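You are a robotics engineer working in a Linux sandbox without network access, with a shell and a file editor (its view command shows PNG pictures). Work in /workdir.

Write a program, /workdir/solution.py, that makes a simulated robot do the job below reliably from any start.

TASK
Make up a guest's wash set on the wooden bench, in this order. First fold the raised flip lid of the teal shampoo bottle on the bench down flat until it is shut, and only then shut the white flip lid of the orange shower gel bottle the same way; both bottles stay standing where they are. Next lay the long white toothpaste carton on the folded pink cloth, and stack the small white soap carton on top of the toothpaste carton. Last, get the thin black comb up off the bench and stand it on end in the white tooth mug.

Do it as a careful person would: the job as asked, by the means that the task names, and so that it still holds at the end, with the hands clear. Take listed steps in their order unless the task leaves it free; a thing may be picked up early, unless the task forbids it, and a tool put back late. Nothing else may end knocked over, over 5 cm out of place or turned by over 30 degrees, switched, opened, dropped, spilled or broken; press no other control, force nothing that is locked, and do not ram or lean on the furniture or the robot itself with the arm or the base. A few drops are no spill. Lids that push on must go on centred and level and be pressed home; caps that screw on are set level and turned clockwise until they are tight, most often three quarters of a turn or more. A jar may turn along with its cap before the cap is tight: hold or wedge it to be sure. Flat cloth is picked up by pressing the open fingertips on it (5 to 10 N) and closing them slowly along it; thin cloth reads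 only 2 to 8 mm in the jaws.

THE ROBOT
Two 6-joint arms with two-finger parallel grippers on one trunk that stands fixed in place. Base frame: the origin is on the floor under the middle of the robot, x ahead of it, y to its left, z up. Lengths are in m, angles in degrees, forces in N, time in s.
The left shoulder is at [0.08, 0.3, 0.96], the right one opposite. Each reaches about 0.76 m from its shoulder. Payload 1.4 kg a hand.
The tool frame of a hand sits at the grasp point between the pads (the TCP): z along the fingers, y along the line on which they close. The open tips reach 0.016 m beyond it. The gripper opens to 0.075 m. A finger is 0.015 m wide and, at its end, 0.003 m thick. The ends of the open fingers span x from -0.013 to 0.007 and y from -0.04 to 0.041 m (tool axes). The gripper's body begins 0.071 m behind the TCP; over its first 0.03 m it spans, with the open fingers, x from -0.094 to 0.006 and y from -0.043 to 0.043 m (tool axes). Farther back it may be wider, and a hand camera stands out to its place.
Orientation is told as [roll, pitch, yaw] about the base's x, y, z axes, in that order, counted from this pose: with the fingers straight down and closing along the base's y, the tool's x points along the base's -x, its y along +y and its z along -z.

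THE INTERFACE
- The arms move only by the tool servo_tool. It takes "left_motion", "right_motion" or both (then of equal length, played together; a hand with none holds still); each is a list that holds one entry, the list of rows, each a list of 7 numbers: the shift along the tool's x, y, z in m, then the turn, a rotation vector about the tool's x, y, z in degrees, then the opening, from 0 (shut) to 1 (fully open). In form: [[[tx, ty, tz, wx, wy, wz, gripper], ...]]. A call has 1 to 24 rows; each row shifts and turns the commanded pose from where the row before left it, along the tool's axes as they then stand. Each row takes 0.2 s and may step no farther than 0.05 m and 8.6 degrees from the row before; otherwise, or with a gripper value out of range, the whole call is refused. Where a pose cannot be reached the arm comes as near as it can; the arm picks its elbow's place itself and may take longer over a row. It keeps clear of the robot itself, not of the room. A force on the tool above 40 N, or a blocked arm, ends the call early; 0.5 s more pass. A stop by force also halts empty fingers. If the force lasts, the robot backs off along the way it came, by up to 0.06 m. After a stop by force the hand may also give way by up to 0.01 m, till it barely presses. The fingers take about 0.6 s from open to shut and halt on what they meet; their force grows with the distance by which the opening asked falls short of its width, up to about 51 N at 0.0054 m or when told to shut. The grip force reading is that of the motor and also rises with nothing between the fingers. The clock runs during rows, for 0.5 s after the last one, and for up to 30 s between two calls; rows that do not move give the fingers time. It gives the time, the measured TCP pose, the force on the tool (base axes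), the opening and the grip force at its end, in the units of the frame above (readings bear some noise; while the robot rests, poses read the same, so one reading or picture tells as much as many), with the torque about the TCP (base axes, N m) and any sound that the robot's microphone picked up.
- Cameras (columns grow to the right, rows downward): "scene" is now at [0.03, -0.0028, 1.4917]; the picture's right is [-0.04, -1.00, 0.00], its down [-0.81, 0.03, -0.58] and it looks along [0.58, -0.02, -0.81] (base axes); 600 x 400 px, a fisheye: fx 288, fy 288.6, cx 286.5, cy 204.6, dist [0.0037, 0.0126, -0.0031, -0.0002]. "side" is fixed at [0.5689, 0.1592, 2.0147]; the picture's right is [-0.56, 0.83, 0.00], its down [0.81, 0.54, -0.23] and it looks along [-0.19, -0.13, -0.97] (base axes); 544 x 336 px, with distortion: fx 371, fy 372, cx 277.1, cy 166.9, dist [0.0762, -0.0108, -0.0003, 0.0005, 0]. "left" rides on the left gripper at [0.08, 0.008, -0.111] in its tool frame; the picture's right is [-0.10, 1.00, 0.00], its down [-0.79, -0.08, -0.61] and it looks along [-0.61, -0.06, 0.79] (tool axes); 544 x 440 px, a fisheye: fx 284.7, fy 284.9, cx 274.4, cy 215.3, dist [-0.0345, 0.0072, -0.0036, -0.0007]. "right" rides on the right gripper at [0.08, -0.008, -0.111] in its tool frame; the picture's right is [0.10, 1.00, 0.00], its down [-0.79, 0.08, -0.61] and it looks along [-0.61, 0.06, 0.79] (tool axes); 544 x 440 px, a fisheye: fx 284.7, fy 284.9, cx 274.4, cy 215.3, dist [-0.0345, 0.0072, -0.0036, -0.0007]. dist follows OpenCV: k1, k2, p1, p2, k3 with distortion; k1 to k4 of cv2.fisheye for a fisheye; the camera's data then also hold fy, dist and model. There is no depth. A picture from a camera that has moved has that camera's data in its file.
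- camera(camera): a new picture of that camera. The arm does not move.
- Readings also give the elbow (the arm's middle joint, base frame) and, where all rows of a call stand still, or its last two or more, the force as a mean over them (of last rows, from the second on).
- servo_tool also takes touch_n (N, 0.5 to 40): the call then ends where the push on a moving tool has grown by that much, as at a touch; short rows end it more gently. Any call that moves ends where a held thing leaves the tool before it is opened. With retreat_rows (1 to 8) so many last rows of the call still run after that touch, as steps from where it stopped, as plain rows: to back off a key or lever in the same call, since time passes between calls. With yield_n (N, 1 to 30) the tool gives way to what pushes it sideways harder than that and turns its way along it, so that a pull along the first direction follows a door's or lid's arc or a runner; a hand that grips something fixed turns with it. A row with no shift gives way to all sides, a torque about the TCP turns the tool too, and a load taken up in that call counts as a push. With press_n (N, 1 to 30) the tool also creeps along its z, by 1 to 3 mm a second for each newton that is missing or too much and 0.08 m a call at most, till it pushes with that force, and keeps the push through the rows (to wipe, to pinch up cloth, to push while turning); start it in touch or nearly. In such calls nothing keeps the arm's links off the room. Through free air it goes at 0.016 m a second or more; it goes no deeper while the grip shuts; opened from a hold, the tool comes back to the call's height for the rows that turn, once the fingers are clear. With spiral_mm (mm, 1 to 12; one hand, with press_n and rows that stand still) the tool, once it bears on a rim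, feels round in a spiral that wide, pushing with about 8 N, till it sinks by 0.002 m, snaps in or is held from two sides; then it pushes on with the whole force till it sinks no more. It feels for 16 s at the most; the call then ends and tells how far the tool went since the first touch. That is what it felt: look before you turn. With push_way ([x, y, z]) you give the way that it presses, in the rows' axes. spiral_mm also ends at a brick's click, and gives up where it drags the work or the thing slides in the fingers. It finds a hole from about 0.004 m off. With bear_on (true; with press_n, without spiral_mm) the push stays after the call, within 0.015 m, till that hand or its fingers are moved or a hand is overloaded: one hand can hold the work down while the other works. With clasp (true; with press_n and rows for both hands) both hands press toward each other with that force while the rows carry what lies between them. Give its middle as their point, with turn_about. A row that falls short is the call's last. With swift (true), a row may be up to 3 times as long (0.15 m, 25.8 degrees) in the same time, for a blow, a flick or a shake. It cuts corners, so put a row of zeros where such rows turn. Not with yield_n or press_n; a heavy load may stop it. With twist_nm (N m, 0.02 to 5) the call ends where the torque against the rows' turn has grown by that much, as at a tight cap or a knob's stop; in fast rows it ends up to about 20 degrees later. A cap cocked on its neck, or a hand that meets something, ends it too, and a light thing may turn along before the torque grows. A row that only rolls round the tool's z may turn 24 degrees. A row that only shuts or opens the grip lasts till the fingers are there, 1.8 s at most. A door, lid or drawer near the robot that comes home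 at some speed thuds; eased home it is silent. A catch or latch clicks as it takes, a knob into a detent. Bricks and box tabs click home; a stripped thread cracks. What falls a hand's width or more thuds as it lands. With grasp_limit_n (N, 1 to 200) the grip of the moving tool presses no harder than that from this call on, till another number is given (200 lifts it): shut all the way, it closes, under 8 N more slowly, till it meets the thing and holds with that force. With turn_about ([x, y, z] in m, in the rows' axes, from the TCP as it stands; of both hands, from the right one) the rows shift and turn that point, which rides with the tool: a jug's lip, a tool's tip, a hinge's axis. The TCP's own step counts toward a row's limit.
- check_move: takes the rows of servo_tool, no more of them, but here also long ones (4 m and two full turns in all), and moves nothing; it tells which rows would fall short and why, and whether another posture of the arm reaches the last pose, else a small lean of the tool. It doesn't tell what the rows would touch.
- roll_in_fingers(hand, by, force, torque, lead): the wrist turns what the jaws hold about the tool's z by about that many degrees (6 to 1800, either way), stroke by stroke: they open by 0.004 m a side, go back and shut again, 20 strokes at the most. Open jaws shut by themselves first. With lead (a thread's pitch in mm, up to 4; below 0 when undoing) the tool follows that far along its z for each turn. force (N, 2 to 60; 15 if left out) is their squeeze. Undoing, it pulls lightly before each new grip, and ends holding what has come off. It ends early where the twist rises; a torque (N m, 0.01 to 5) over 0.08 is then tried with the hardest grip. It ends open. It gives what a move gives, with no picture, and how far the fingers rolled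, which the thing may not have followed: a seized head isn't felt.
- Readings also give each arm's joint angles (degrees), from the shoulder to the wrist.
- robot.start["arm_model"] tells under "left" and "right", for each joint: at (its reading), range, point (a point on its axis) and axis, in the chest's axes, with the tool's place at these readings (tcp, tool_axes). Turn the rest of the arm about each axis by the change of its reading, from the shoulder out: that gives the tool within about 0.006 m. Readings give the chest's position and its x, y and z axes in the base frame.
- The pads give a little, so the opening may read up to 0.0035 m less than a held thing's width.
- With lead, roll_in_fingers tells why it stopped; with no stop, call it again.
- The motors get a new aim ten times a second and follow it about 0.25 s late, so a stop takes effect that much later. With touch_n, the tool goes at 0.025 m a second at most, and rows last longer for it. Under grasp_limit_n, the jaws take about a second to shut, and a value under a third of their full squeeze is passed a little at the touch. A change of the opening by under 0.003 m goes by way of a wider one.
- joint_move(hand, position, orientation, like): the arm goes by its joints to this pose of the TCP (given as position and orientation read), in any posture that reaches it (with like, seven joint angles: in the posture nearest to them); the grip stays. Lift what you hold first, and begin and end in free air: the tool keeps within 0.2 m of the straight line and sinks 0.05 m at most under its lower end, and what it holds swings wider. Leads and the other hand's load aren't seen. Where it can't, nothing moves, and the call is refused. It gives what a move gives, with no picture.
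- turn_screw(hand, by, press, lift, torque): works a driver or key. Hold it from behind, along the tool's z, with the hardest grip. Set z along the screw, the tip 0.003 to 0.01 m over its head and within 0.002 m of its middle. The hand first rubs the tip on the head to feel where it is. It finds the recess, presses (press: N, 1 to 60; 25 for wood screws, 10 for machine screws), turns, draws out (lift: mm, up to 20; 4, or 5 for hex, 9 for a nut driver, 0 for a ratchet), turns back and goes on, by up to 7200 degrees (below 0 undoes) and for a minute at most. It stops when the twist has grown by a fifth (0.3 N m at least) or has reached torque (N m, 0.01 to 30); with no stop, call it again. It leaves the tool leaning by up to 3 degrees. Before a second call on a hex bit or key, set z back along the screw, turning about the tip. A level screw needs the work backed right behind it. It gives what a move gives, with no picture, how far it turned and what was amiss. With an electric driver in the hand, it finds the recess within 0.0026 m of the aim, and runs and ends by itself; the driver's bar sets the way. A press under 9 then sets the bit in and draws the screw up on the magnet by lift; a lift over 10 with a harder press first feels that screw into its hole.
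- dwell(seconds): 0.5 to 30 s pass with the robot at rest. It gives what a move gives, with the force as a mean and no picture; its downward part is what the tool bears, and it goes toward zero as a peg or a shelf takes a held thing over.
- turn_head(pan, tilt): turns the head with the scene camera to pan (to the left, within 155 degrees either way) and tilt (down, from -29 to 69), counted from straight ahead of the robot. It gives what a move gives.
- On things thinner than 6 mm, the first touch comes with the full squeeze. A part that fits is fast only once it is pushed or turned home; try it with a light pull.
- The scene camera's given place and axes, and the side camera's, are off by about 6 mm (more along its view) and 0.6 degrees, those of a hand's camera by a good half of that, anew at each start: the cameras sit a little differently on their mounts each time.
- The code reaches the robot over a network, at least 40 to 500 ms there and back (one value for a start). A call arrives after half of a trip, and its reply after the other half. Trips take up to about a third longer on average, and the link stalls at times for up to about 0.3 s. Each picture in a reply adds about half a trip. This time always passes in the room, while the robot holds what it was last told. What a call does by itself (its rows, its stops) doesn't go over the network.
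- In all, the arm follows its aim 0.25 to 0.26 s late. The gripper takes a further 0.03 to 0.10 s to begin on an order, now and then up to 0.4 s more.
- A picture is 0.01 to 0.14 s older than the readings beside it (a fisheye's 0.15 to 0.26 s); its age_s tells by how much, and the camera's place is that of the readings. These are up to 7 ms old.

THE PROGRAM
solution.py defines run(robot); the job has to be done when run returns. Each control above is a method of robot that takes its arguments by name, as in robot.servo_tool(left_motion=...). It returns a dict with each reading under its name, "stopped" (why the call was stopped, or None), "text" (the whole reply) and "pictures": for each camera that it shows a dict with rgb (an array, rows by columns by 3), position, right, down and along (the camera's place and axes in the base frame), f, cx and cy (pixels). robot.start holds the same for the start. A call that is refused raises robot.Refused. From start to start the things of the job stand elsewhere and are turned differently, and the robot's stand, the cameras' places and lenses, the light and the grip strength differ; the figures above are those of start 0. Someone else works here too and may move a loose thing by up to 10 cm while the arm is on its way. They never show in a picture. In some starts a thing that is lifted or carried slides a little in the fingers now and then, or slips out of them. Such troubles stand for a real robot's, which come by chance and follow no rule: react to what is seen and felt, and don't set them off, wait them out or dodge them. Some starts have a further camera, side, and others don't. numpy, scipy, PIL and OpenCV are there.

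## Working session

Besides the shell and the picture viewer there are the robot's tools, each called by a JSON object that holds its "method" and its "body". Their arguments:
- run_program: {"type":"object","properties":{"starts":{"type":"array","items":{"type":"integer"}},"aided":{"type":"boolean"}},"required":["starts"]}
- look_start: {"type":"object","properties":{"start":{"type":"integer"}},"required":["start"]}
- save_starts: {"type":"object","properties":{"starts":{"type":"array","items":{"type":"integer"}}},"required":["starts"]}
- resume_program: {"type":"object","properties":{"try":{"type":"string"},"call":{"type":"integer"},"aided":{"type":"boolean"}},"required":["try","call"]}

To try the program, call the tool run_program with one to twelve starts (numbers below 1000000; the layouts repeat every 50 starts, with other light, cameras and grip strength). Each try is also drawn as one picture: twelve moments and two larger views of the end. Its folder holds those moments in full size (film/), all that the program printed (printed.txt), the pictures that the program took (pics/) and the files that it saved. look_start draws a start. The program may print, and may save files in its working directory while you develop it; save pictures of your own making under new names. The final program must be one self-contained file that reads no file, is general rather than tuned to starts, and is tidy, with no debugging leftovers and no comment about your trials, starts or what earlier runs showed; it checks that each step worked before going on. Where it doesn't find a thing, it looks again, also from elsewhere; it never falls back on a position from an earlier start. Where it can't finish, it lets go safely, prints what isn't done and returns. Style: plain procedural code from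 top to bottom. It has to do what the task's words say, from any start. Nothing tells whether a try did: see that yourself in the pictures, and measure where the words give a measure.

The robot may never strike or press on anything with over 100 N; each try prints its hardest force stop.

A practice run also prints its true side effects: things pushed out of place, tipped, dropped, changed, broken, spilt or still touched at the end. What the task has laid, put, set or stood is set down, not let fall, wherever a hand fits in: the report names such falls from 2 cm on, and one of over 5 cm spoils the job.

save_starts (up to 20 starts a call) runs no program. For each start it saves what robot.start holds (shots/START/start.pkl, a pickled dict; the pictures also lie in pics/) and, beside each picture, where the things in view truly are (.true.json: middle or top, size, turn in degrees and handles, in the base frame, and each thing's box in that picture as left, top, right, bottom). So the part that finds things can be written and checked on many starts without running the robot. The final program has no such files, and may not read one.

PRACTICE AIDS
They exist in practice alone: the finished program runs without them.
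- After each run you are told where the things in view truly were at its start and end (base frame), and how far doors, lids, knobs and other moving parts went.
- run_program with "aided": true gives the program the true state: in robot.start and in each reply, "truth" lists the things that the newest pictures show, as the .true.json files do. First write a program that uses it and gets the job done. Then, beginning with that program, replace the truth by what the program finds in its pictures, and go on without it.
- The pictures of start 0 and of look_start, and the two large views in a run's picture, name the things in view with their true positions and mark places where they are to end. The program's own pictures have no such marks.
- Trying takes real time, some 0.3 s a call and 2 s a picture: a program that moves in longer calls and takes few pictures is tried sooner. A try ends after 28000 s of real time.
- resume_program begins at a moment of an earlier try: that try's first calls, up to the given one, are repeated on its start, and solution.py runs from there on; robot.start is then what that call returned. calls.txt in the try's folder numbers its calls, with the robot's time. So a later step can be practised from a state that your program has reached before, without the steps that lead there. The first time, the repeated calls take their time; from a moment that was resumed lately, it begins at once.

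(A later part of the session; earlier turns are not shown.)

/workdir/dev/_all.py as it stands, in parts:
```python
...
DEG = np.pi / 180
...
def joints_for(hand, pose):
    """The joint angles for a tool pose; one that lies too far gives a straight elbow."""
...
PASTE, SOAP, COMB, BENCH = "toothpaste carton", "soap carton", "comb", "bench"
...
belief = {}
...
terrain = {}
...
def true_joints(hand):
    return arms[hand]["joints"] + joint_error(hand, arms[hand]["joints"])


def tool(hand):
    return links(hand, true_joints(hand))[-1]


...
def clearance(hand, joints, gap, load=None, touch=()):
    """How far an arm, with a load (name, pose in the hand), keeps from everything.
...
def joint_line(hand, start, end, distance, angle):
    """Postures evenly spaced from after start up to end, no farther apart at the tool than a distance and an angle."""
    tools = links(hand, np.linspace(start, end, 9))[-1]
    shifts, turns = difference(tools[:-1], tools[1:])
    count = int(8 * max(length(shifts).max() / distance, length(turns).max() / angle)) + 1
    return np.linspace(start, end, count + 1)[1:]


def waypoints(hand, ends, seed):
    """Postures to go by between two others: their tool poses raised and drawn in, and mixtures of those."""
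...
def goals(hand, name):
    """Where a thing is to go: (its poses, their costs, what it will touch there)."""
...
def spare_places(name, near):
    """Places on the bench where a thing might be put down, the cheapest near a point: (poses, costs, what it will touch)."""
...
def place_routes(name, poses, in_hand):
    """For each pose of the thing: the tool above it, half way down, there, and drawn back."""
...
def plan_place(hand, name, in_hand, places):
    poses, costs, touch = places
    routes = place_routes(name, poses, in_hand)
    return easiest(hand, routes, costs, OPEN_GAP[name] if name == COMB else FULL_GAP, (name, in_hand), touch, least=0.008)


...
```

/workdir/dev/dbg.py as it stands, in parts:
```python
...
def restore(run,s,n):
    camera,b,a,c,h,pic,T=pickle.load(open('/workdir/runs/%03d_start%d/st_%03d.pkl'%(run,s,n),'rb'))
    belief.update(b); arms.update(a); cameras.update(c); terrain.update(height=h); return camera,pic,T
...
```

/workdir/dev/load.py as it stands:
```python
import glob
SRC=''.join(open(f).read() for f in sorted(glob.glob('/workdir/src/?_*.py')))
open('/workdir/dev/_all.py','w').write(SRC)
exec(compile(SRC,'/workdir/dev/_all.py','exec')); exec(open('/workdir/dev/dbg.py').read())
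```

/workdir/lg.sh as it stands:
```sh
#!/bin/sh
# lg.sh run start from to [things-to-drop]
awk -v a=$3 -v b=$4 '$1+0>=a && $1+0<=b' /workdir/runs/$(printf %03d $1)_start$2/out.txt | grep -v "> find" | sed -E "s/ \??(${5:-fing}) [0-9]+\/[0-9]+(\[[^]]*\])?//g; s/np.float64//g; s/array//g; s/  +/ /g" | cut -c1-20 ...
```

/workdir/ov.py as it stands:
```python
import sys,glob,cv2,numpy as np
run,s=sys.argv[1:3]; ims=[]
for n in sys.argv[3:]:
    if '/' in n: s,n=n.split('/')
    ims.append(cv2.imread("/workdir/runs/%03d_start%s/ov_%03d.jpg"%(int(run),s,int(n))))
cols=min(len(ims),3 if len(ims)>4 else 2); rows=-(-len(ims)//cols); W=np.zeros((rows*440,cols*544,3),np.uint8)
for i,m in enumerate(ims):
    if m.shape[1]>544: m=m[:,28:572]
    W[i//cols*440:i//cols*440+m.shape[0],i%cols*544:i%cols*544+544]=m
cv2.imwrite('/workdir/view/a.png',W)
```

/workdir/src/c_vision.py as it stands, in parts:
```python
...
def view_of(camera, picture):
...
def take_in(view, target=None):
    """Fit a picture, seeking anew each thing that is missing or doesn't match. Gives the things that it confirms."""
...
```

```bash
cd /workdir; ./lg.sh 20 22 0 12 'fing' | head -20;  ./lg.sh 20 22 92 117 'teal|oran|fing|clot|past|soap' | cut -c1-170; python - <<'E'
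import pickle,numpy as np
np.set_printoptions(suppress=True,precision=3,linewidth=200)
for s in range(40):
    st=pickle.load(open(f'/workdir/shots/{s}/start.pkl','rb'))
    print(s,*[(st[h+'_position'],st[h+'_orientation']) for h in('left','right')],sep=' ') if s in(0,1,2,3,5,12,22,23,33,37) else None
E
```

```text
 0 # g
 0 > survey
 3 TROUBLE out of reach ['survey', 'glide']
 3 # shut_lid shampoo bottle
 4 look s f14 teal 55/61[-14 -2 1 -0d] oran 61/67[-15 -2 0 -1d] clot 33/38[-13 -2 -0 -0d] comb 37/37[-15 -2 -0 0d] past 35/37[-13 -0 0 -2d] soap 31/36[-12 -1 -0 -1d] MISSING mug
 4 = plan_lid ('right', ([ -0., 0., -70.]))
 5 = set_fingers r 0.010 -> 0.0099
 5 = free_path ('r', 2, ([ 37., -20., 107., 27., 34., 14.]))
 7 look r f1 teal 71/77[-12 0 1 1d] oran 72/84[-13 -0 0 1d] clot 12/14[-12 -0 -0 -0d] MISSING mug
 8 = settle (([-0.9, 0.3, 0.6]), (0.3))
 9 look r f1 teal 68/75[-12 1 1 1d] oran 87/103[-12 -0 0 2d] clot 14/15[-12 -0 -0 -0d] MISSING mug
 12 = settle (([ 0.7, -0.1, 0.9]), (0.5))
 93 = settle (([-1.9, -1.2, 0.1]), (0.6))
 95 = settle (([ 1.2, -0.2, 0.8]), (0.4))
 96 = bear_down (True, ([ 3.7, -1.4, 13.3]))
 97 = set_fingers l 0.075 -> 0.0747
 99 look l f1 
 99 = free_path ('l', 1, ([70., 0., 85., 85., 0., 0.]))
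101 look s f2 mug 24/29[-2 -5 0] comb 37/37[4 -3 0 -1d] 
101 = rests_on (np.True_, 'past', ([-9.3, 4.8, 23.2]))
101 = rests_on (np.True_, 'soap', ([17.8, 0.3, 41.1]))
101 # -> True cpu 5
101 # stand_comb comb
102 look s f1 mug 25/30[-1 -5 0] comb 37/37[4 -3 0 -1d] 
102 = plan_transfer 0.8 right x68 yaw-0 roll0 lean-25 False
103 look s f1 mug 25/29[-1 -5 0] comb 37/37[4 -3 0 -1d] 
103 > pick_up comb
103 = plan_transfer 0.8 right x68 yaw-0 roll0 lean-25 False
104 = set_fingers r 0.058 -> 0.0582
104 = free_path ('r', 2, ([ 4., 18., 86., 74., -25., 95.]))
106 look r f1 comb 64/66[5 -3 0 -1d] 
107 = settle (([-0.2, -0.7, -0.8]), (0.5))
108 look r f1 ?mug 3/3[-1 -5 0] comb 80/85[5 -3 0 -1d] 
109 = settle (([0. , 0.2, 1. ]), (0.8))
111 = bear_down (True, ([-0.5, -0.3, -1.6]))
112 = set_fingers r 0.000 -> 0.0391
114 = settle (([-0.8, 0. , -1.3]), (0.4))
115 look r f2 ?mug 2/2[-1 -5 0] comb 69/69[5 -3 1 -1d] 
115 > set_down right comb
115 TROUBLE no clear path ['stand_comb', 'transfer', 'set_down', 'travel', 'free_path', 'free_path', 'free_path', 'free_path']
115 # g
115 > clear_hands
116 = set_fingers r 0.000 -> 0.0391
116 > set_down right comb
116 TROUBLE no clear path ['clear_hands', 'set_down', 'travel', 'free_path', 'free_path', 'free_path', 'free_path']
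116 # stand_comb comb
116 > set_down right comb
116 TROUBLE no clear path ['stand_comb', 'transfer', 'set_down', 'travel', 'free_path', 'free_path', 'free_path', 'free_path']
116 # g
116 > clear_hands
117 = set_fingers r 0.000 -> 0.0391
117 > set_down right comb
117 TROUBLE no clear path ['clear_hands', 'set_down', 'travel', 'free_path', 'free_path', 'free_path', 'free_path']
117 # stand_comb comb
117 > set_down right comb
117 TROUBLE no clear path ['stand_comb', 'transfer', 'set_down', 'travel', 'free_path', 'free_path', 'free_path', 'free_path']
117 # g
117 > clear_hands
0 ([0.398, 0.3, 0.8846], [0.5, -0.2, -0.5]) ([0.3071, -0.3005, 0.8846], [0.4, -0.4, 0.0])
1 ([0.3976, 0.303, 0.8853], [0.4, -0.1, 0.0]) ([0.3983, -0.3025, 0.8846], [-0.5, -0.3, 0.2])
2 ([0.3978, 0.2997, 0.8857], [0.3, -0.3, -0.5]) ([0.3983, -0.2987, 0.8844], [0.4, -0.2, 0.3])
3 ([0.3974, 0.3007, 0.8851], [-0.4, -0.1, 0.1]) ([0.3968, -0.2994, 0.8841], [-0.3, 0.1, 0.6])
5 ([0.3089, 0.3023, 0.8862], [0.4, -0.9, -0.1]) ([0.3033, -0.2986, 0.8844], [0.2, 0.6, 0.4])
12 ([0.3974, 0.3014, 0.8842], [0.5, -0.1, -0.3]) ([0.3989, -0.3028, 0.8843], [-0.4, -0.5, 0.0])
22 ([0.396, 0.3025, 0.8988], [0.3, 0.3, -0.1]) ([0.4991, -0.3003, 0.8782], [-0.2, -0.9, -0.3])
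23 ([0.3067, 0.3007, 0.8841], [-0.3, -0.3, 0.0]) ([0.3986, -0.2984, 0.884], [0.3, -0.4, 0.4])
33 ([0.3957, 0.2979, 0.8882], [-0.3, 0.3, -0.5]) ([0.3067, -0.3002, 0.8843], [0.4, -0.3, 0.0])
37 ([0.397, 0.2981, 0.8852], [-0.5, 0.0, -0.4]) ([0.3067, -0.3001, 0.8844], [0.4, -0.3, 0.1])
```

View /workdir/runs/020_start22/film.png

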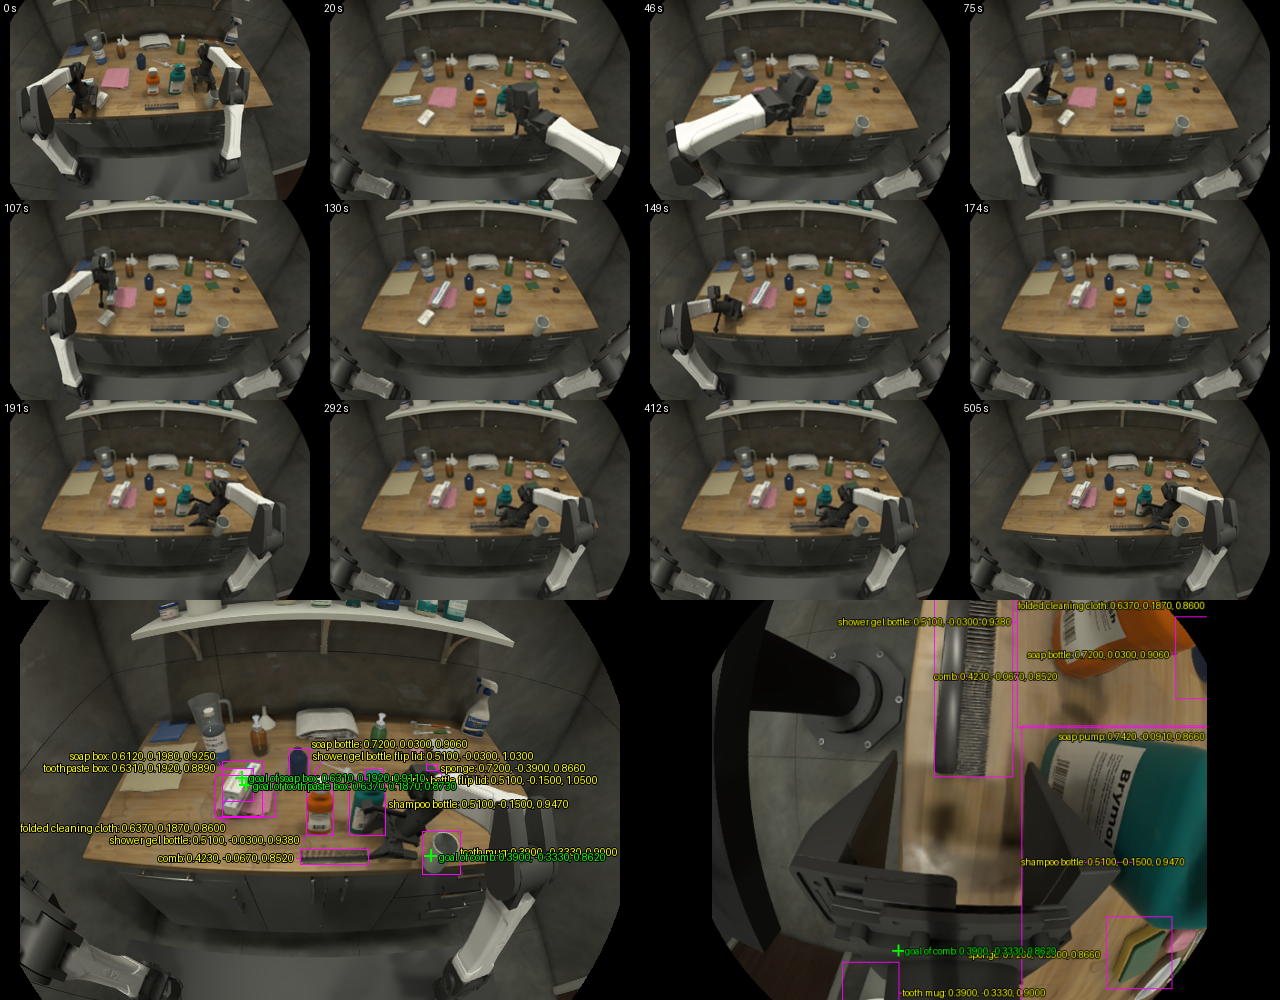

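```bash
cd /workdir && export OPENBLAS_NUM_THREADS=1; ./lg.sh 20 31 0 30 'fing|teal|oran|clot|past|soap' | cut -c1-150; ./lg.sh 20 31 112 142 'teal|oran|fing|clot|past|soap' | cut -c1-170; cat > dev/p1.py <<'E'
exec(open('/workdir/dev/load.py').read())
for run,s,n in((20,22,115),(20,31,140)):
    cam,pic,T=restore(run,s,n); v=view_of(cam,pic); take_in(v); h=cam
    ih=belief['pose'][COMB]; pl=goals(h,COMB); c,i=plan_place(h,COMB,ih,pl); rt=place_routes(COMB,pl[0][i],ih); g=joints_for(h,rt[0])
    print(s,h,c,(true_joints(h)/DEG).round(),(g/DEG).round(),tool(h)[:3,3],rt[0][:3,3],clearance(h,np.array([true_joints(h),g]),.04,(COMB,ih))*1000)
    H=terrain['height']; 
    for r in H[5:50:2]: print(''.join('.123456789abcdefgh'[int(round(x/.02))] for x in r[::-1]))
E
python dev/p1.py; python - <<'E'
import pickle,numpy as np
for s in range(40):
    st=pickle.load(open(f'/workdir/shots/{s}/start.pkl','rb'))
    print(*[tuple(round(x,2) for x in st[h+'_position']) for h in('left','right')],end=' | ')
E
```

```text
 0 # g
 0 > survey
 6 look s f15 comb 36/37[5 11 -0 0d] MISSING mug
 6 = free_path ('l', 1, ([-21., -1., 89., 73., 0., -5.]))
 8 look l f2 comb 37/38[5 8 -0 1d] MISSING mug
 8 = free_path ('l', 1, ([ -9., 11., 82., 59., 7., -61.]))
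 10 look l f2 MISSING mug
 10 = free_path ('l', 1, ([16., -3., 96., 59., -8., 50.]))
 12 look l f1 comb 36/36[7 6 -0 1d] MISSING mug
 12 = free_path ('l', 1, ([70., 0., 85., 85., 0., 0.]))
 13 = free_path ('r', 1, ([ 18., -14., 109., 46., -1., 5.]))
 15 look r f1 comb 59/60[6 5 -0 1d] MISSING mug
 15 = free_path ('r', 2, ([ 34., -5., 90., 66., 6., -52.]))
 17 look r f4 mug 22/24[13 9 -0] comb 55/56[7 5 -0 1d] 
 17 = free_path ('r', 2, ([ -5., 27., 46., 88., -26., -13.]))
 19 look r f1 mug 39/44[11 9 0] comb 46/46[6 5 -0 1d] 
 19 = free_path ('r', 1, ([-70., 0., 85., 85., 0., 0.]))
 20 # -> None cpu 13
 20 # shut_lid shampoo bottle
 21 look s f1 mug 11/16[11 8 0] comb 36/37[6 5 -0 1d] 
 21 = plan_lid ('right', ([ -0., 0., -70.]))
 22 = set_fingers r 0.010 -> 0.0099
 22 = free_path ('r', 1, ([ 34., -16., 105., 25., 30., 12.]))
 24 look r f2 
 27 = settle (([0.6, 0.5, 2.4]), (0.5))
 28 look r f2 
 28 = settle (([0.4, 0.3, 1.6]), (0.6))
 29 !! servo_tool stopped None heard click
113 look l f1 mug 20/22[7 6 1] comb 37/38[7 5 -1 0d] 
113 = free_path ('l', 1, ([70., 0., 85., 85., 0., 0.]))
115 look s f1 mug 10/13[8 6 1] comb 36/37[7 5 -1 0d] 
115 = rests_on (np.True_, 'past', ([ 0.5, -1.2, 21.5]))
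115 = rests_on (np.True_, 'soap', ([ 1.7, 3.4, 36.1]))
115 # -> True cpu 4
115 # stand_comb comb
116 look s f1 mug 11/14[8 6 1] comb 37/37[7 5 -1 0d] 
116 = plan_transfer 8.4 right x-68 yaw168 roll0 lean15 False
117 look s f1 mug 12/14[8 6 1] comb 37/37[7 5 -1 0d] 
117 > pick_up comb
117 = plan_transfer 8.4 right x-68 yaw168 roll0 lean15 False
118 = set_fingers r 0.058 -> 0.0582
118 = free_path ('r', 2, ([ 38., 40., 43., 87., -11., -47.]))
121 look r f3 comb 41/59[6 5 -0 0d] 
122 = settle (([-0.5, 1.7, -0.6]), (0.5))
123 look r f3 comb 75/89[5 6 -0 0d] 
124 = plan_transfer 20.1 right x-68 yaw168 roll0 lean25 [ 45.7 -24. ]
125 = set_fingers r 0.058 -> 0.0582
125 = free_path ('r', 2, ([ 39., 45., 36., 81., -18., -45.]))
127 look r f4 comb 45/55[5 6 -0 0d] 
130 = settle (([-1.8, 0.2, -1.3]), (0.4))
131 look r f4 comb 65/78[5 5 0 0d] 
132 = settle (([ 0.3, -0.4, -0.2]), (0.3))
134 = bear_down (True, ([-0.9, 1.7, 0.8]))
135 = set_fingers r 0.000 -> 0.0390
139 = settle (([-1.8, -0.3, 1.2]), (0.6))
140 look r f2 comb 66/71[5 3 0 0d] 
140 > set_down right comb
140 TROUBLE no clear path ['stand_comb', 'transfer', 'set_down', 'travel', 'free_path', 'free_path', 'free_path', 'free_path']
140 # g
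140 > clear_hands
141 = set_fingers r 0.000 -> 0.0390
141 > set_down right comb
141 TROUBLE no clear path ['clear_hands', 'set_down', 'travel', 'free_path', 'free_path', 'free_path', 'free_path']
141 # stand_comb comb
141 > set_down right comb
141 TROUBLE can't set the comb down as it is held ['stand_comb', 'transfer', 'set_down']
141 # g
141 > clear_hands
142 = set_fingers r 0.000 -> 0.0390
142 > set_down right comb
142 TROUBLE no clear path ['clear_hands', 'set_down', 'travel', 'free_path', 'free_path', 'free_path', 'free_path']
142 # stand_comb comb
142 > set_down right comb
142 TROUBLE can't set the comb down as it is held ['stand_comb', 'transfer', 'set_down']
142 # g
142 > clear_hands
22 right 0.0 [  8.  25.  88.  64. -25.  99.] [-31.  -9.  80.  76. -59. -51.] [ 0.42 -0.14  0.9 ] [ 0.38 -0.35  1.13] [21.62 24.8 ]
........................................................................................................................
........................................................................................................................
........................................................................................................................
........................................................................................................................
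........................................................................................................................
........................................................................................................................
........................................................................................................................
........................................................................................................................
........................................................................................................................
........................................................................................................................
........................................................................................................................
........................................................................................................................
........................................................................................................................
........................................................................................................................
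........................................................................................................................
........................................................................................................................
........................................................................................................................
........................................................................................................................
........................................................................................................................
........................................................................................................................
........................................................................................................................
........................................................................................................................
........................................................................................................................
(0.4, 0.3, 0.88) (0.31, -0.3, 0.88) | (0.4, 0.3, 0.89) (0.4, -0.3, 0.88) | (0.4, 0.3, 0.89) (0.4, -0.3, 0.88) | (0.4, 0.3, 0.89) (0.4, -0.3, 0.88) | (0.4, 0.3, 0.88) (0.31, -0.3, 0.88) | (0.31, 0.3, 0.89) (0.3, -0.3, 0.88) | (0.31, 0.3, 0.88) (0.4, -0.3, 0.88) | (0.4, 0.3, 0.89) (0.39, -0.3, 0.88) | (0.4, 0.3, 0.89) (0.4, -0.3, 0.88) | (0.4, 0.3, 0.89) (0.4, -0.3, 0.89) | (0.4, 0.3, 0.89) (0.4, -0.3, 0.89) | (0.4, 0.3, 0.89) (0.4, -0.3, 0.88) | (0.4, 0.3, 0.88) (0.4, -0.3, 0.88) | (0.39, 0.3, 0.89) (0.4, -0.3, 0.88) | (0.4, 0.3, 0.88) (0.31, -0.3, 0.88) | (0.4, 0.3, 0.89) (0.4, -0.3, 0.89) | (0.4, 0.3, 0.89) (0.4, -0.3, 0.88) | (0.39, 0.3, 0.89) (0.31, -0.3, 0.88) | (0.4, 0.3, 0.89) (0.4, -0.3, 0.88) |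 (0.4, 0.3, 0.89) (0.4, -0.3, 0.88) | (0.4, 0.3, 0.88) (0.31, -0.3, 0.88) | (0.4, 0.3, 0.89) (0.3, -0.3, 0.88) | (0.4, 0.3, 0.9) (0.5, -0.3, 0.88) | (0.31, 0.3, 0.88) (0.4, -0.3, 0.88) | (0.4, 0.3, 0.88) (0.4, -0.3, 0.88) | (0.4, 0.3, 0.89) (0.4, -0.3, 0.88) | (0.4, 0.3, 0.88) (0.4, -0.3, 0.88) | (0.4, 0.3, 0.89) (0.4, -0.3, 0.88) | (0.4, 0.3, 0.89) (0.4, -0.3, 0.88) | (0.4, 0.3, 0.88) (0.4, -0.3, 0.88) | (0.4, 0.3, 0.88) (0.39, -0.3, 0.88) | (0.4, 0.3, 0.88) (0.4, -0.3, 0.88) | (0.4, 0.3, 0.89) (0.4, -0.3, 0.88) | (0.4, 0.3, 0.89) (0.31, -0.3, 0.88) | (0.31, 0.3, 0.89) (0.4, -0.3, 0.88) | (0.4, 0.3, 0.89) (0.4, -0.3, 0.88) | (0.31, 0.3, 0.89) (0.4, -0.3, 0.88) | (0.4, 0.3, 0.89) (0.31, -0.3, 0.88) | (0.4, 0.3, 0.89) (0.4, -0.3, 0.88) | (0.31, 0.3, 0.89) (0.31, -0.3, 0.88) | Traceback (most recent call last):
  File "/workdir/dev/p1.py", line 5, in <module>
    print(s,h,c,(true_joints(h)/DEG).round(),(g/DEG).round(),tool(h)[:3,3],rt[0][:3,3],clearance(h,np.array([true_joints(h),g]),.04,(COMB,ih))*1000)
                                                                                                   ~~~~~~~~^^^^^^^^^^^^^^^^^^^^
ValueError: setting an array element with a sequence. The requested array has an inhomogeneous shape after 1 dimensions. The detected shape was (2,) + inhomogeneous part.
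```

```bash
cd /workdir && export OPENBLAS_NUM_THREADS=1; cat > dev/p1.py <<'E'
exec(open('/workdir/dev/load.py').read())
def case(run,s,n):
    cam,pic,T=restore(run,s,n); v=view_of(cam,pic); take_in(v); h=cam
    ih=belief['pose'][COMB]; pl=goals(h,COMB); c,i=plan_place(h,COMB,ih,pl)
    if i is None: pl=spare_places(COMB,np.array([.457,-.24])); c,i=plan_place(h,COMB,ih,pl)
    rt=place_routes(COMB,pl[0][i],ih); g=joints_for(h,rt[0])
    print(s,h,c,(true_joints(h)/DEG).round(),(g/DEG).round(),tool(h)[:3,3],rt[0][:3,3],clearance(h,np.array([true_joints(h),g]),.04,(COMB,ih))*1000)
    return h,g,ih
if __name__=='__main__':
  for run,s,n in((20,22,115),(20,31,140)):
    h,g,ih=case(run,s,n); ends=np.array([true_joints(h),g]); N=waypoints(h,ends,0); t0=time.process_time(); cl=clearance(h,N,.04,(COMB,ih)); print('t/posture',(time.process_time()-t0)/len(N),(cl>.02).sum())
    print((cl[:48].reshape(6,4,2)[...,0]*1000).round(),(cl[:48].reshape(6,4,2)[...,1]*1000).round())
    for e in ends:
        print(np.sort([clearance(h,joint_line(h,e,x,.015,5*DEG),.04,(COMB,ih)).min()*1000 for x in N[cl>.02]])[::-1][:30].round())
    H=terrain['height']; 
    for r in H[10:50:2]:
        if r.any(): print(''.join('.123456789abcdefgh'[int(round(x/.02))] for x in r[::-1]))
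E
python dev/p1.py
```

```text
22 right 0.0 [  8.  25.  88.  64. -25.  99.] [-31.  -9.  80.  76. -59. -51.] [ 0.42 -0.14  0.9 ] [ 0.38 -0.35  1.13] [21.62 24.8 ]
t/posture 0.0001949585858585854 157
[[ 22.  17.   4.  36.]
 [ 22.  23.  14.  35.]
 [ 24.  35.  23.  36.]
 [ 23.  70. 114.  89.]
 [ 31.  86. 139. 136.]
 [ 42. 185. 198. 205.]] [[ 45.  45. 139. 146.]
 [ 65.  65. 167. 155.]
 [195. 165. 181. 171.]
 [232. 220. 208. 202.]
 [219. 245. 266. 281.]
 [236. 258. 260. 273.]]
[28. 27. 26. 26. 25. 25. 25. 24. 23. 23. 23. 23. 23. 23. 23. 22. 22. 22. 21. 21. 21. 21. 21. 21. 21. 20. 20. 20. 20. 20.]
[39. 39. 38. 38. 38. 38. 38. 37. 37. 37. 37. 37. 37. 37. 37. 37. 36. 36. 36. 36. 36. 36. 36. 36. 36. 36. 35. 35. 35. 35.]
31 right 0.006791265949712277 [ 41.  55.  29.  78. -18. -42.] [ 4. 30. 72. 75. 25. 82.] [0.45 0.06 0.9 ] [ 0.47 -0.31  0.9 ] [15.9  24.87]
t/posture 0.0002477685353535371 136
[[ 26.  32.  50.  50.]
 [ -2.  39.  70.  70.]
 [ -7.  41.  83. 100.]
 [ 23.  43. 104. 102.]
 [ 33.  43. 100. 103.]
 [ 47.  50.  80. 111.]] [[ 25.  50.  50.  50.]
 [ 27.  66.  70.  70.]
 [ 30.  71. 100.  77.]
 [ 18.  72. 137.  90.]
 [ -9.  21. 172. 139.]
 [-13. -12. 186. 181.]]
[28. 28. 27. 26. 26. 26. 25. 25. 25. 25. 25. 25. 25. 25. 25. 25. 24. 24. 24. 24. 24. 24. 24. 24. 24. 24. 24. 23. 23. 23.]
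[37. 37. 37. 37. 36. 36. 36. 35. 35. 35. 35. 35. 34. 34. 34. 32. 32. 32. 32. 32. 31. 31. 30. 30. 30. 30. 29. 29. 28. 28.]
.............................................................................................2222222....................
............................................................................................33333332222.................
............................................................................................33333332222.................
```

```bash
cd /workdir && ./lg.sh 20 35 112 300 'teal|oran|fing|clot|past|soap' | grep -v "settle\|MISSING comb$" | cut -c1-150 | head -75; python ov.py 20 31/121 31/123 35/133 35/134 35/135 35/132
```

```text
113 look r f1 ?mug 7/8[4 -2 1] comb 78/79[3 -1 -1 0d] 
117 look r f3 ?mug 0/4[3 -3 1] comb 56/57[2 -2 0 0d] 
118 = plan_transfer 23.5 right x68 yaw156 roll0 lean44 False
119 = set_fingers r 0.058 -> 0.0576
119 = free_path ('r', 2, ([ 16., 23., 79., 46., -32., -40.]))
122 look r f1 comb 49/51[2 -2 -0 0d] 
126 look r f3 comb 33/42[2 -2 -0 0d] 
131 = bear_down (True, ([-1.2, -3.2, 0. ]))
132 = set_fingers r 0.000 -> 0.0389
135 look r f10 ?comb 16/30[-2 -13 4 -1d] 
135 > set_down right comb
135 TROUBLE can't set the comb down as it is held ['stand_comb', 'transfer', 'set_down']
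135 # g
135 > clear_hands
136 = set_fingers r 0.000 -> 0.0389
136 > set_down right comb
136 = free_path ('r', 2, ([42., 54., 40., 49., 29., 32.]))
139 look s f1 mug 30/36[3 -3 1] 
140 look r f2 comb 13/16[-15 -1 4 -1d] 
146 = bear_down (True, ([3.5, 2. , 5.8]))
147 = set_fingers r 0.075 -> 0.0750
149 = free_path ('r', 2, ([-70., 0., 85., 85., 0., 0.]))
151 # -> None cpu 1
151 # stand_comb comb
152 look s f4 mug 36/36[3 -3 1] comb 36/36[-11 -2 10 -1d] 
152 = plan_transfer 19.2 right x68 yaw180 roll0 lean44 False
152 > rake_comb left
153 = set_fingers l 0.010 -> 0.0094
153 = free_path ('l', 1, ([-17., 42., 50., 48., 29., 32.]))
156 look l f6 mug 13/18[2 -3 1] comb 72/88[0 -1 1 -0d] 
159 look l f6 ?mug 8/8[1 -3 1] comb 95/117[-0 -1 1 -0d] 
163 = bear_down (True, ([ 3. , -0.5, 1.1]))
165 = free_path ('l', 2, ([70., 0., 85., 85., 0., 0.]))
168 look s f8 mug 36/36[2 -3 1] comb 31/36[0 -1 1 -0d] 
168 = plan_transfer 35.3 left x60 yaw180 roll0 lean35 [61.2 6. ]
169 look s f5 mug 36/36[2 -3 1] comb 31/36[1 -1 1 -0d] 
169 > pick_up comb
169 = plan_transfer 35.3 left x60 yaw180 roll0 lean35 [61.2 6. ]
170 = set_fingers l 0.058 -> 0.0581
170 = free_path ('l', 1, ([-26., 34., 59., 54., -15., -22.]))
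172 look l f4 comb 40/52[0 -1 1 0d] 
174 look l f4 comb 48/58[0 -1 1 0d] 
176 = bear_down (True, ([-0.6, -0.2, -0.7]))
177 = set_fingers l 0.000 -> 0.0389
180 look l f9 comb 27/44[-0 -0 2 0d] 
180 > set_down left comb
180 = free_path ('l', 1, ([-26., 38., 63., 43., -16., -22.]))
182 look s f1 mug 36/36[2 -3 1] ?comb 2/2[-0 -2 3 -0d] 
183 look l f9 comb 32/44[-0 -1 1 -0d] 
191 = bear_down (True, ([ 3.4, -0.2, 1.1]))
192 = set_fingers l 0.075 -> 0.0750
194 look l f4 comb 48/54[-1 -1 2 0d] 
194 = free_path ('l', 1, ([70., 0., 85., 85., 0., 0.]))
196 look s f1 mug 35/36[2 -3 1] comb 34/36[-1 -1 1 0d] 
196 > pick_up comb
196 = plan_transfer 21.9 right x68 yaw-168 roll0 lean44 False
197 = set_fingers r 0.058 -> 0.0578
197 = free_path ('r', 2, ([45., 44., 47., 50., 22., 25.]))
200 look r f1 comb 45/47[-1 -1 1 -0d] 
204 look r f3 comb 39/48[-1 -1 1 -0d] 
207 = bear_down (True, ([0.3, 5.2, 1.7]))
208 = set_fingers r 0.000 -> 0.0389
213 look r f9 comb 17/31[-2 2 3 3d] 
213 > set_down right comb
213 = free_path ('r', 2, ([-26., 42., 24., 95., -52., 114.]))
217 look s f9 mug 34/34[1 -3 1] comb 14/26[-0 -4 -2] 
218 look r f10 ?mug 0/11[1 -3 1] comb 26/30[-7 -11 -5] 
218 TROUBLE can't set the comb down as it is held ['stand_comb', 'transfer', 'set_down']
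218 # g
218 > clear_hands
219 = set_fingers r 0.000 -> 0.0389
219 > set_down right comb
219 = free_path ('r', 2, ([-22., 37., 64., 52., -24., -37.]))
222 look s f9 mug 33/33[1 -3 1] comb 12/15[4 4 3 2d] 
223 look r f2 mug 22/29[0 -3 1] comb 29/33[5 -1 -1 0d] [ WARN:0@0.011] global loadsave.cpp:275 findDecoder imread_('/workdir/runs/020_start35/ov_133.jpg'): can't open/read file: check file path/integrity
[ WARN:0@0.011] global loadsave.cpp:275 findDecoder imread_('/workdir/runs/020_start35/ov_134.jpg'): can't open/read file: check file path/integrity
[ WARN:0@0.013] global loadsave.cpp:275 findDecoder imread_('/workdir/runs/020_start35/ov_132.jpg'): can't open/read file: check file path/integrity
Traceback (most recent call last):
  File "/workdir/ov.py", line 8, in <module>
    if m.shape[1]>544: m=m[:,28:572]
       ^^^^^^^
AttributeError: 'NoneType' object has no attribute 'shape'
```

View /workdir/view/a.png

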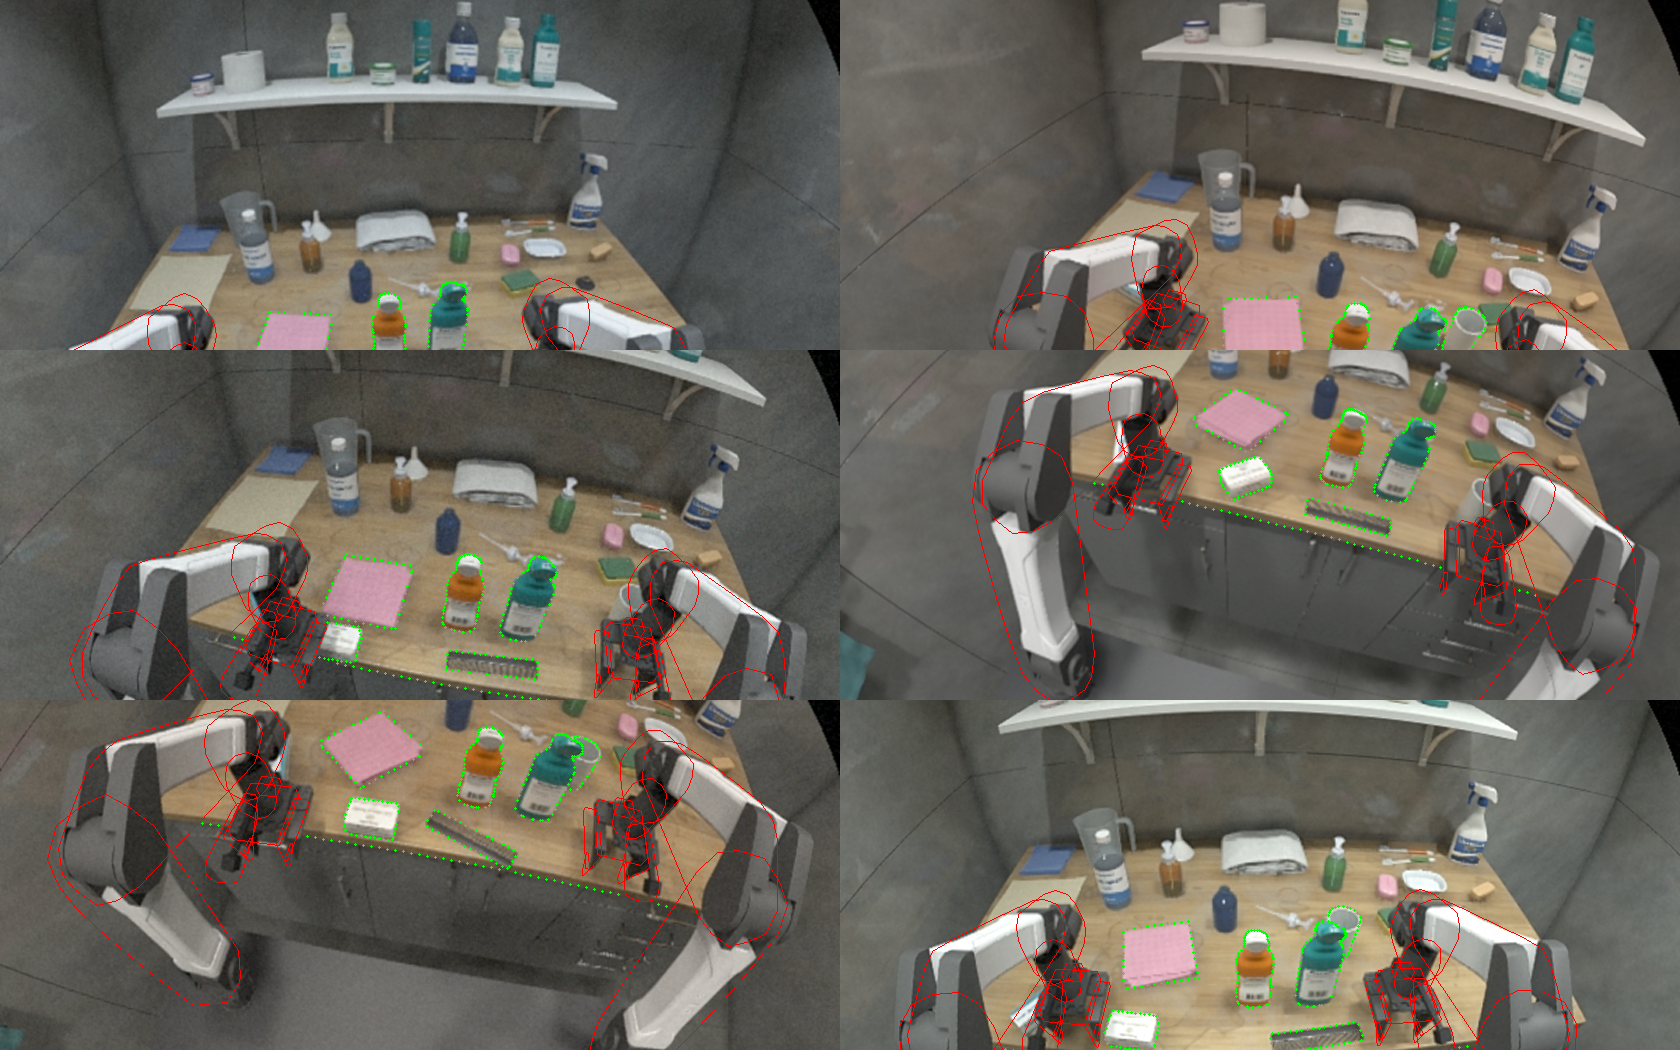

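```bash
cd /workdir && export OPENBLAS_NUM_THREADS=1; ./lg.sh 20 35 100 118 'teal|oran|fing|clot|past|soap' | cut -c1-150; ./lg.sh 20 35 223 300 'teal|oran|fing|clot|past|soap' | grep -v "settle\|MISSING comb$" | cut -c1-150 | grep -v "look\|set_fin\|free_path"; python - <<'E'
import pickle,glob
last=None
for f in sorted(glob.glob('/workdir/runs/020_start35/st_*.pkl')):
    T=pickle.load(open(f,'rb'))[-1]
    if 'comb' in T:
        c=(T['comb']['centre'],T['comb'].get('yaw'),T['comb'].get('tilt'))
        if c!=last: print(f[-7:-4],c,end=' | ')
        last=c
E
python ov.py 20 31 121 123 35/113 35/117 35/126 35/135
```

```text
101 = settle (([-1.5, -1.9, -3.3]), (0.8))
103 = bear_down (True, ([ 4.4, -1.6, 2. ]))
104 = set_fingers l 0.075 -> 0.0746
106 look l f1 
106 = free_path ('l', 1, ([70., 0., 85., 85., 0., 0.]))
108 look s f2 mug 36/36[5 -2 1] comb 37/37[4 -1 -1 0d] 
108 = rests_on (np.True_, 'past', ([-7.8, -2. , 23.2]))
108 = rests_on (np.True_, 'soap', ([-13.9, 1.8, 37.9]))
108 # -> True cpu 4
108 # stand_comb comb
109 look s f1 mug 36/36[5 -2 1] comb 37/37[4 -1 -1 0d] 
109 = plan_transfer 0.8 right x60 yaw-0 roll0 lean-32 False
110 look s f1 mug 36/36[5 -2 1] comb 36/37[4 -1 -1 0d] 
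110 > pick_up comb
110 = plan_transfer 0.8 right x60 yaw-0 roll0 lean-32 False
111 = set_fingers r 0.058 -> 0.0576
111 = free_path ('r', 2, ([ 1., 43., 52., 84., -32., 91.]))
113 look r f1 ?mug 7/8[4 -2 1] comb 78/79[3 -1 -1 0d] 
116 = settle (([-1.7, -0.8, -3.1]), (1.3))
117 look r f3 ?mug 0/4[3 -3 1] comb 56/57[2 -2 0 0d] 
118 = plan_transfer 23.5 right x68 yaw156 roll0 lean44 False
231 = bear_down (True, ([ 0.8, -1.5, 5.3]))
235 # -> None cpu 5
235 # stand_comb comb
236 = plan_transfer 6.9 right x68 yaw180 roll0 lean35 [ 58.1 -45. ]
237 > pick_up comb
237 = plan_transfer 6.8 right x68 yaw180 roll0 lean35 [ 58.1 -45. ]
244 = bear_down (True, ([ 0.6, -0.2, 0.6]))
248 > set_down right comb
259 = bear_down (True, ([ 0.4, 0.7, -0.5]))
264 > pick_up comb
264 = plan_transfer 1.0 right x60 yaw-0 roll0 lean-25 False
271 = bear_down (True, ([ 1.6, -1.4, -1.8]))
276 > set_down right comb
288 = bear_down (True, ([-0.7, 0. , 1.2]))
292 = comb_in_mug True
292 # -> True cpu 22
006 ([0.52, -0.07, 0.852], 90.0, 0) | 117 ([0.516, -0.001, 0.852], 89.0, 0) | 135 ([0.551, 0.007, 0.88], 66.0, 1) | 139 ([0.626, 0.067, 0.885], 2.0, 2) | 140 ([0.626, 0.066, 0.885], 2.0, 2) | 152 ([0.633, 0.063, 0.852], 1.0, 0) | 168 ([0.636, 0.093, 0.852], 0.0, 0) | 180 ([0.636, 0.093, 0.876], 0.0, 3) | 182 ([0.614, 0.091, 0.882], 0.0, 0) | 194 ([0.616, 0.089, 0.852], 0.0, 0) | 213 ([0.618, 0.1, 0.875], 9.0, 2) | 217 ([0.586, -0.349, 1.066], 67.0, 100) | 222 ([0.607, -0.427, 0.871], 18.0, 9) | 223 ([0.607, -0.426, 0.871], 18.0, 9) | 225 ([0.606, -0.416, 0.878], 21.0, 1) | 236 ([0.609, -0.42, 0.852], 20.0, 0) | 248 ([0.609, -0.419, 0.881], 20.0, 1) | 250 ([0.586, -0.447, 0.889], 41.0, 1) | 262 ([0.582, -0.45, 0.852], 39.0, 0) | 276 ([0.582, -0.451, 0.881], 40.0, 1) | 279 ([0.599, -0.336, 1.067], 24.0, 91) | 292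 ([0.582, -0.333, 0.941], -6.0, 112) | 
```

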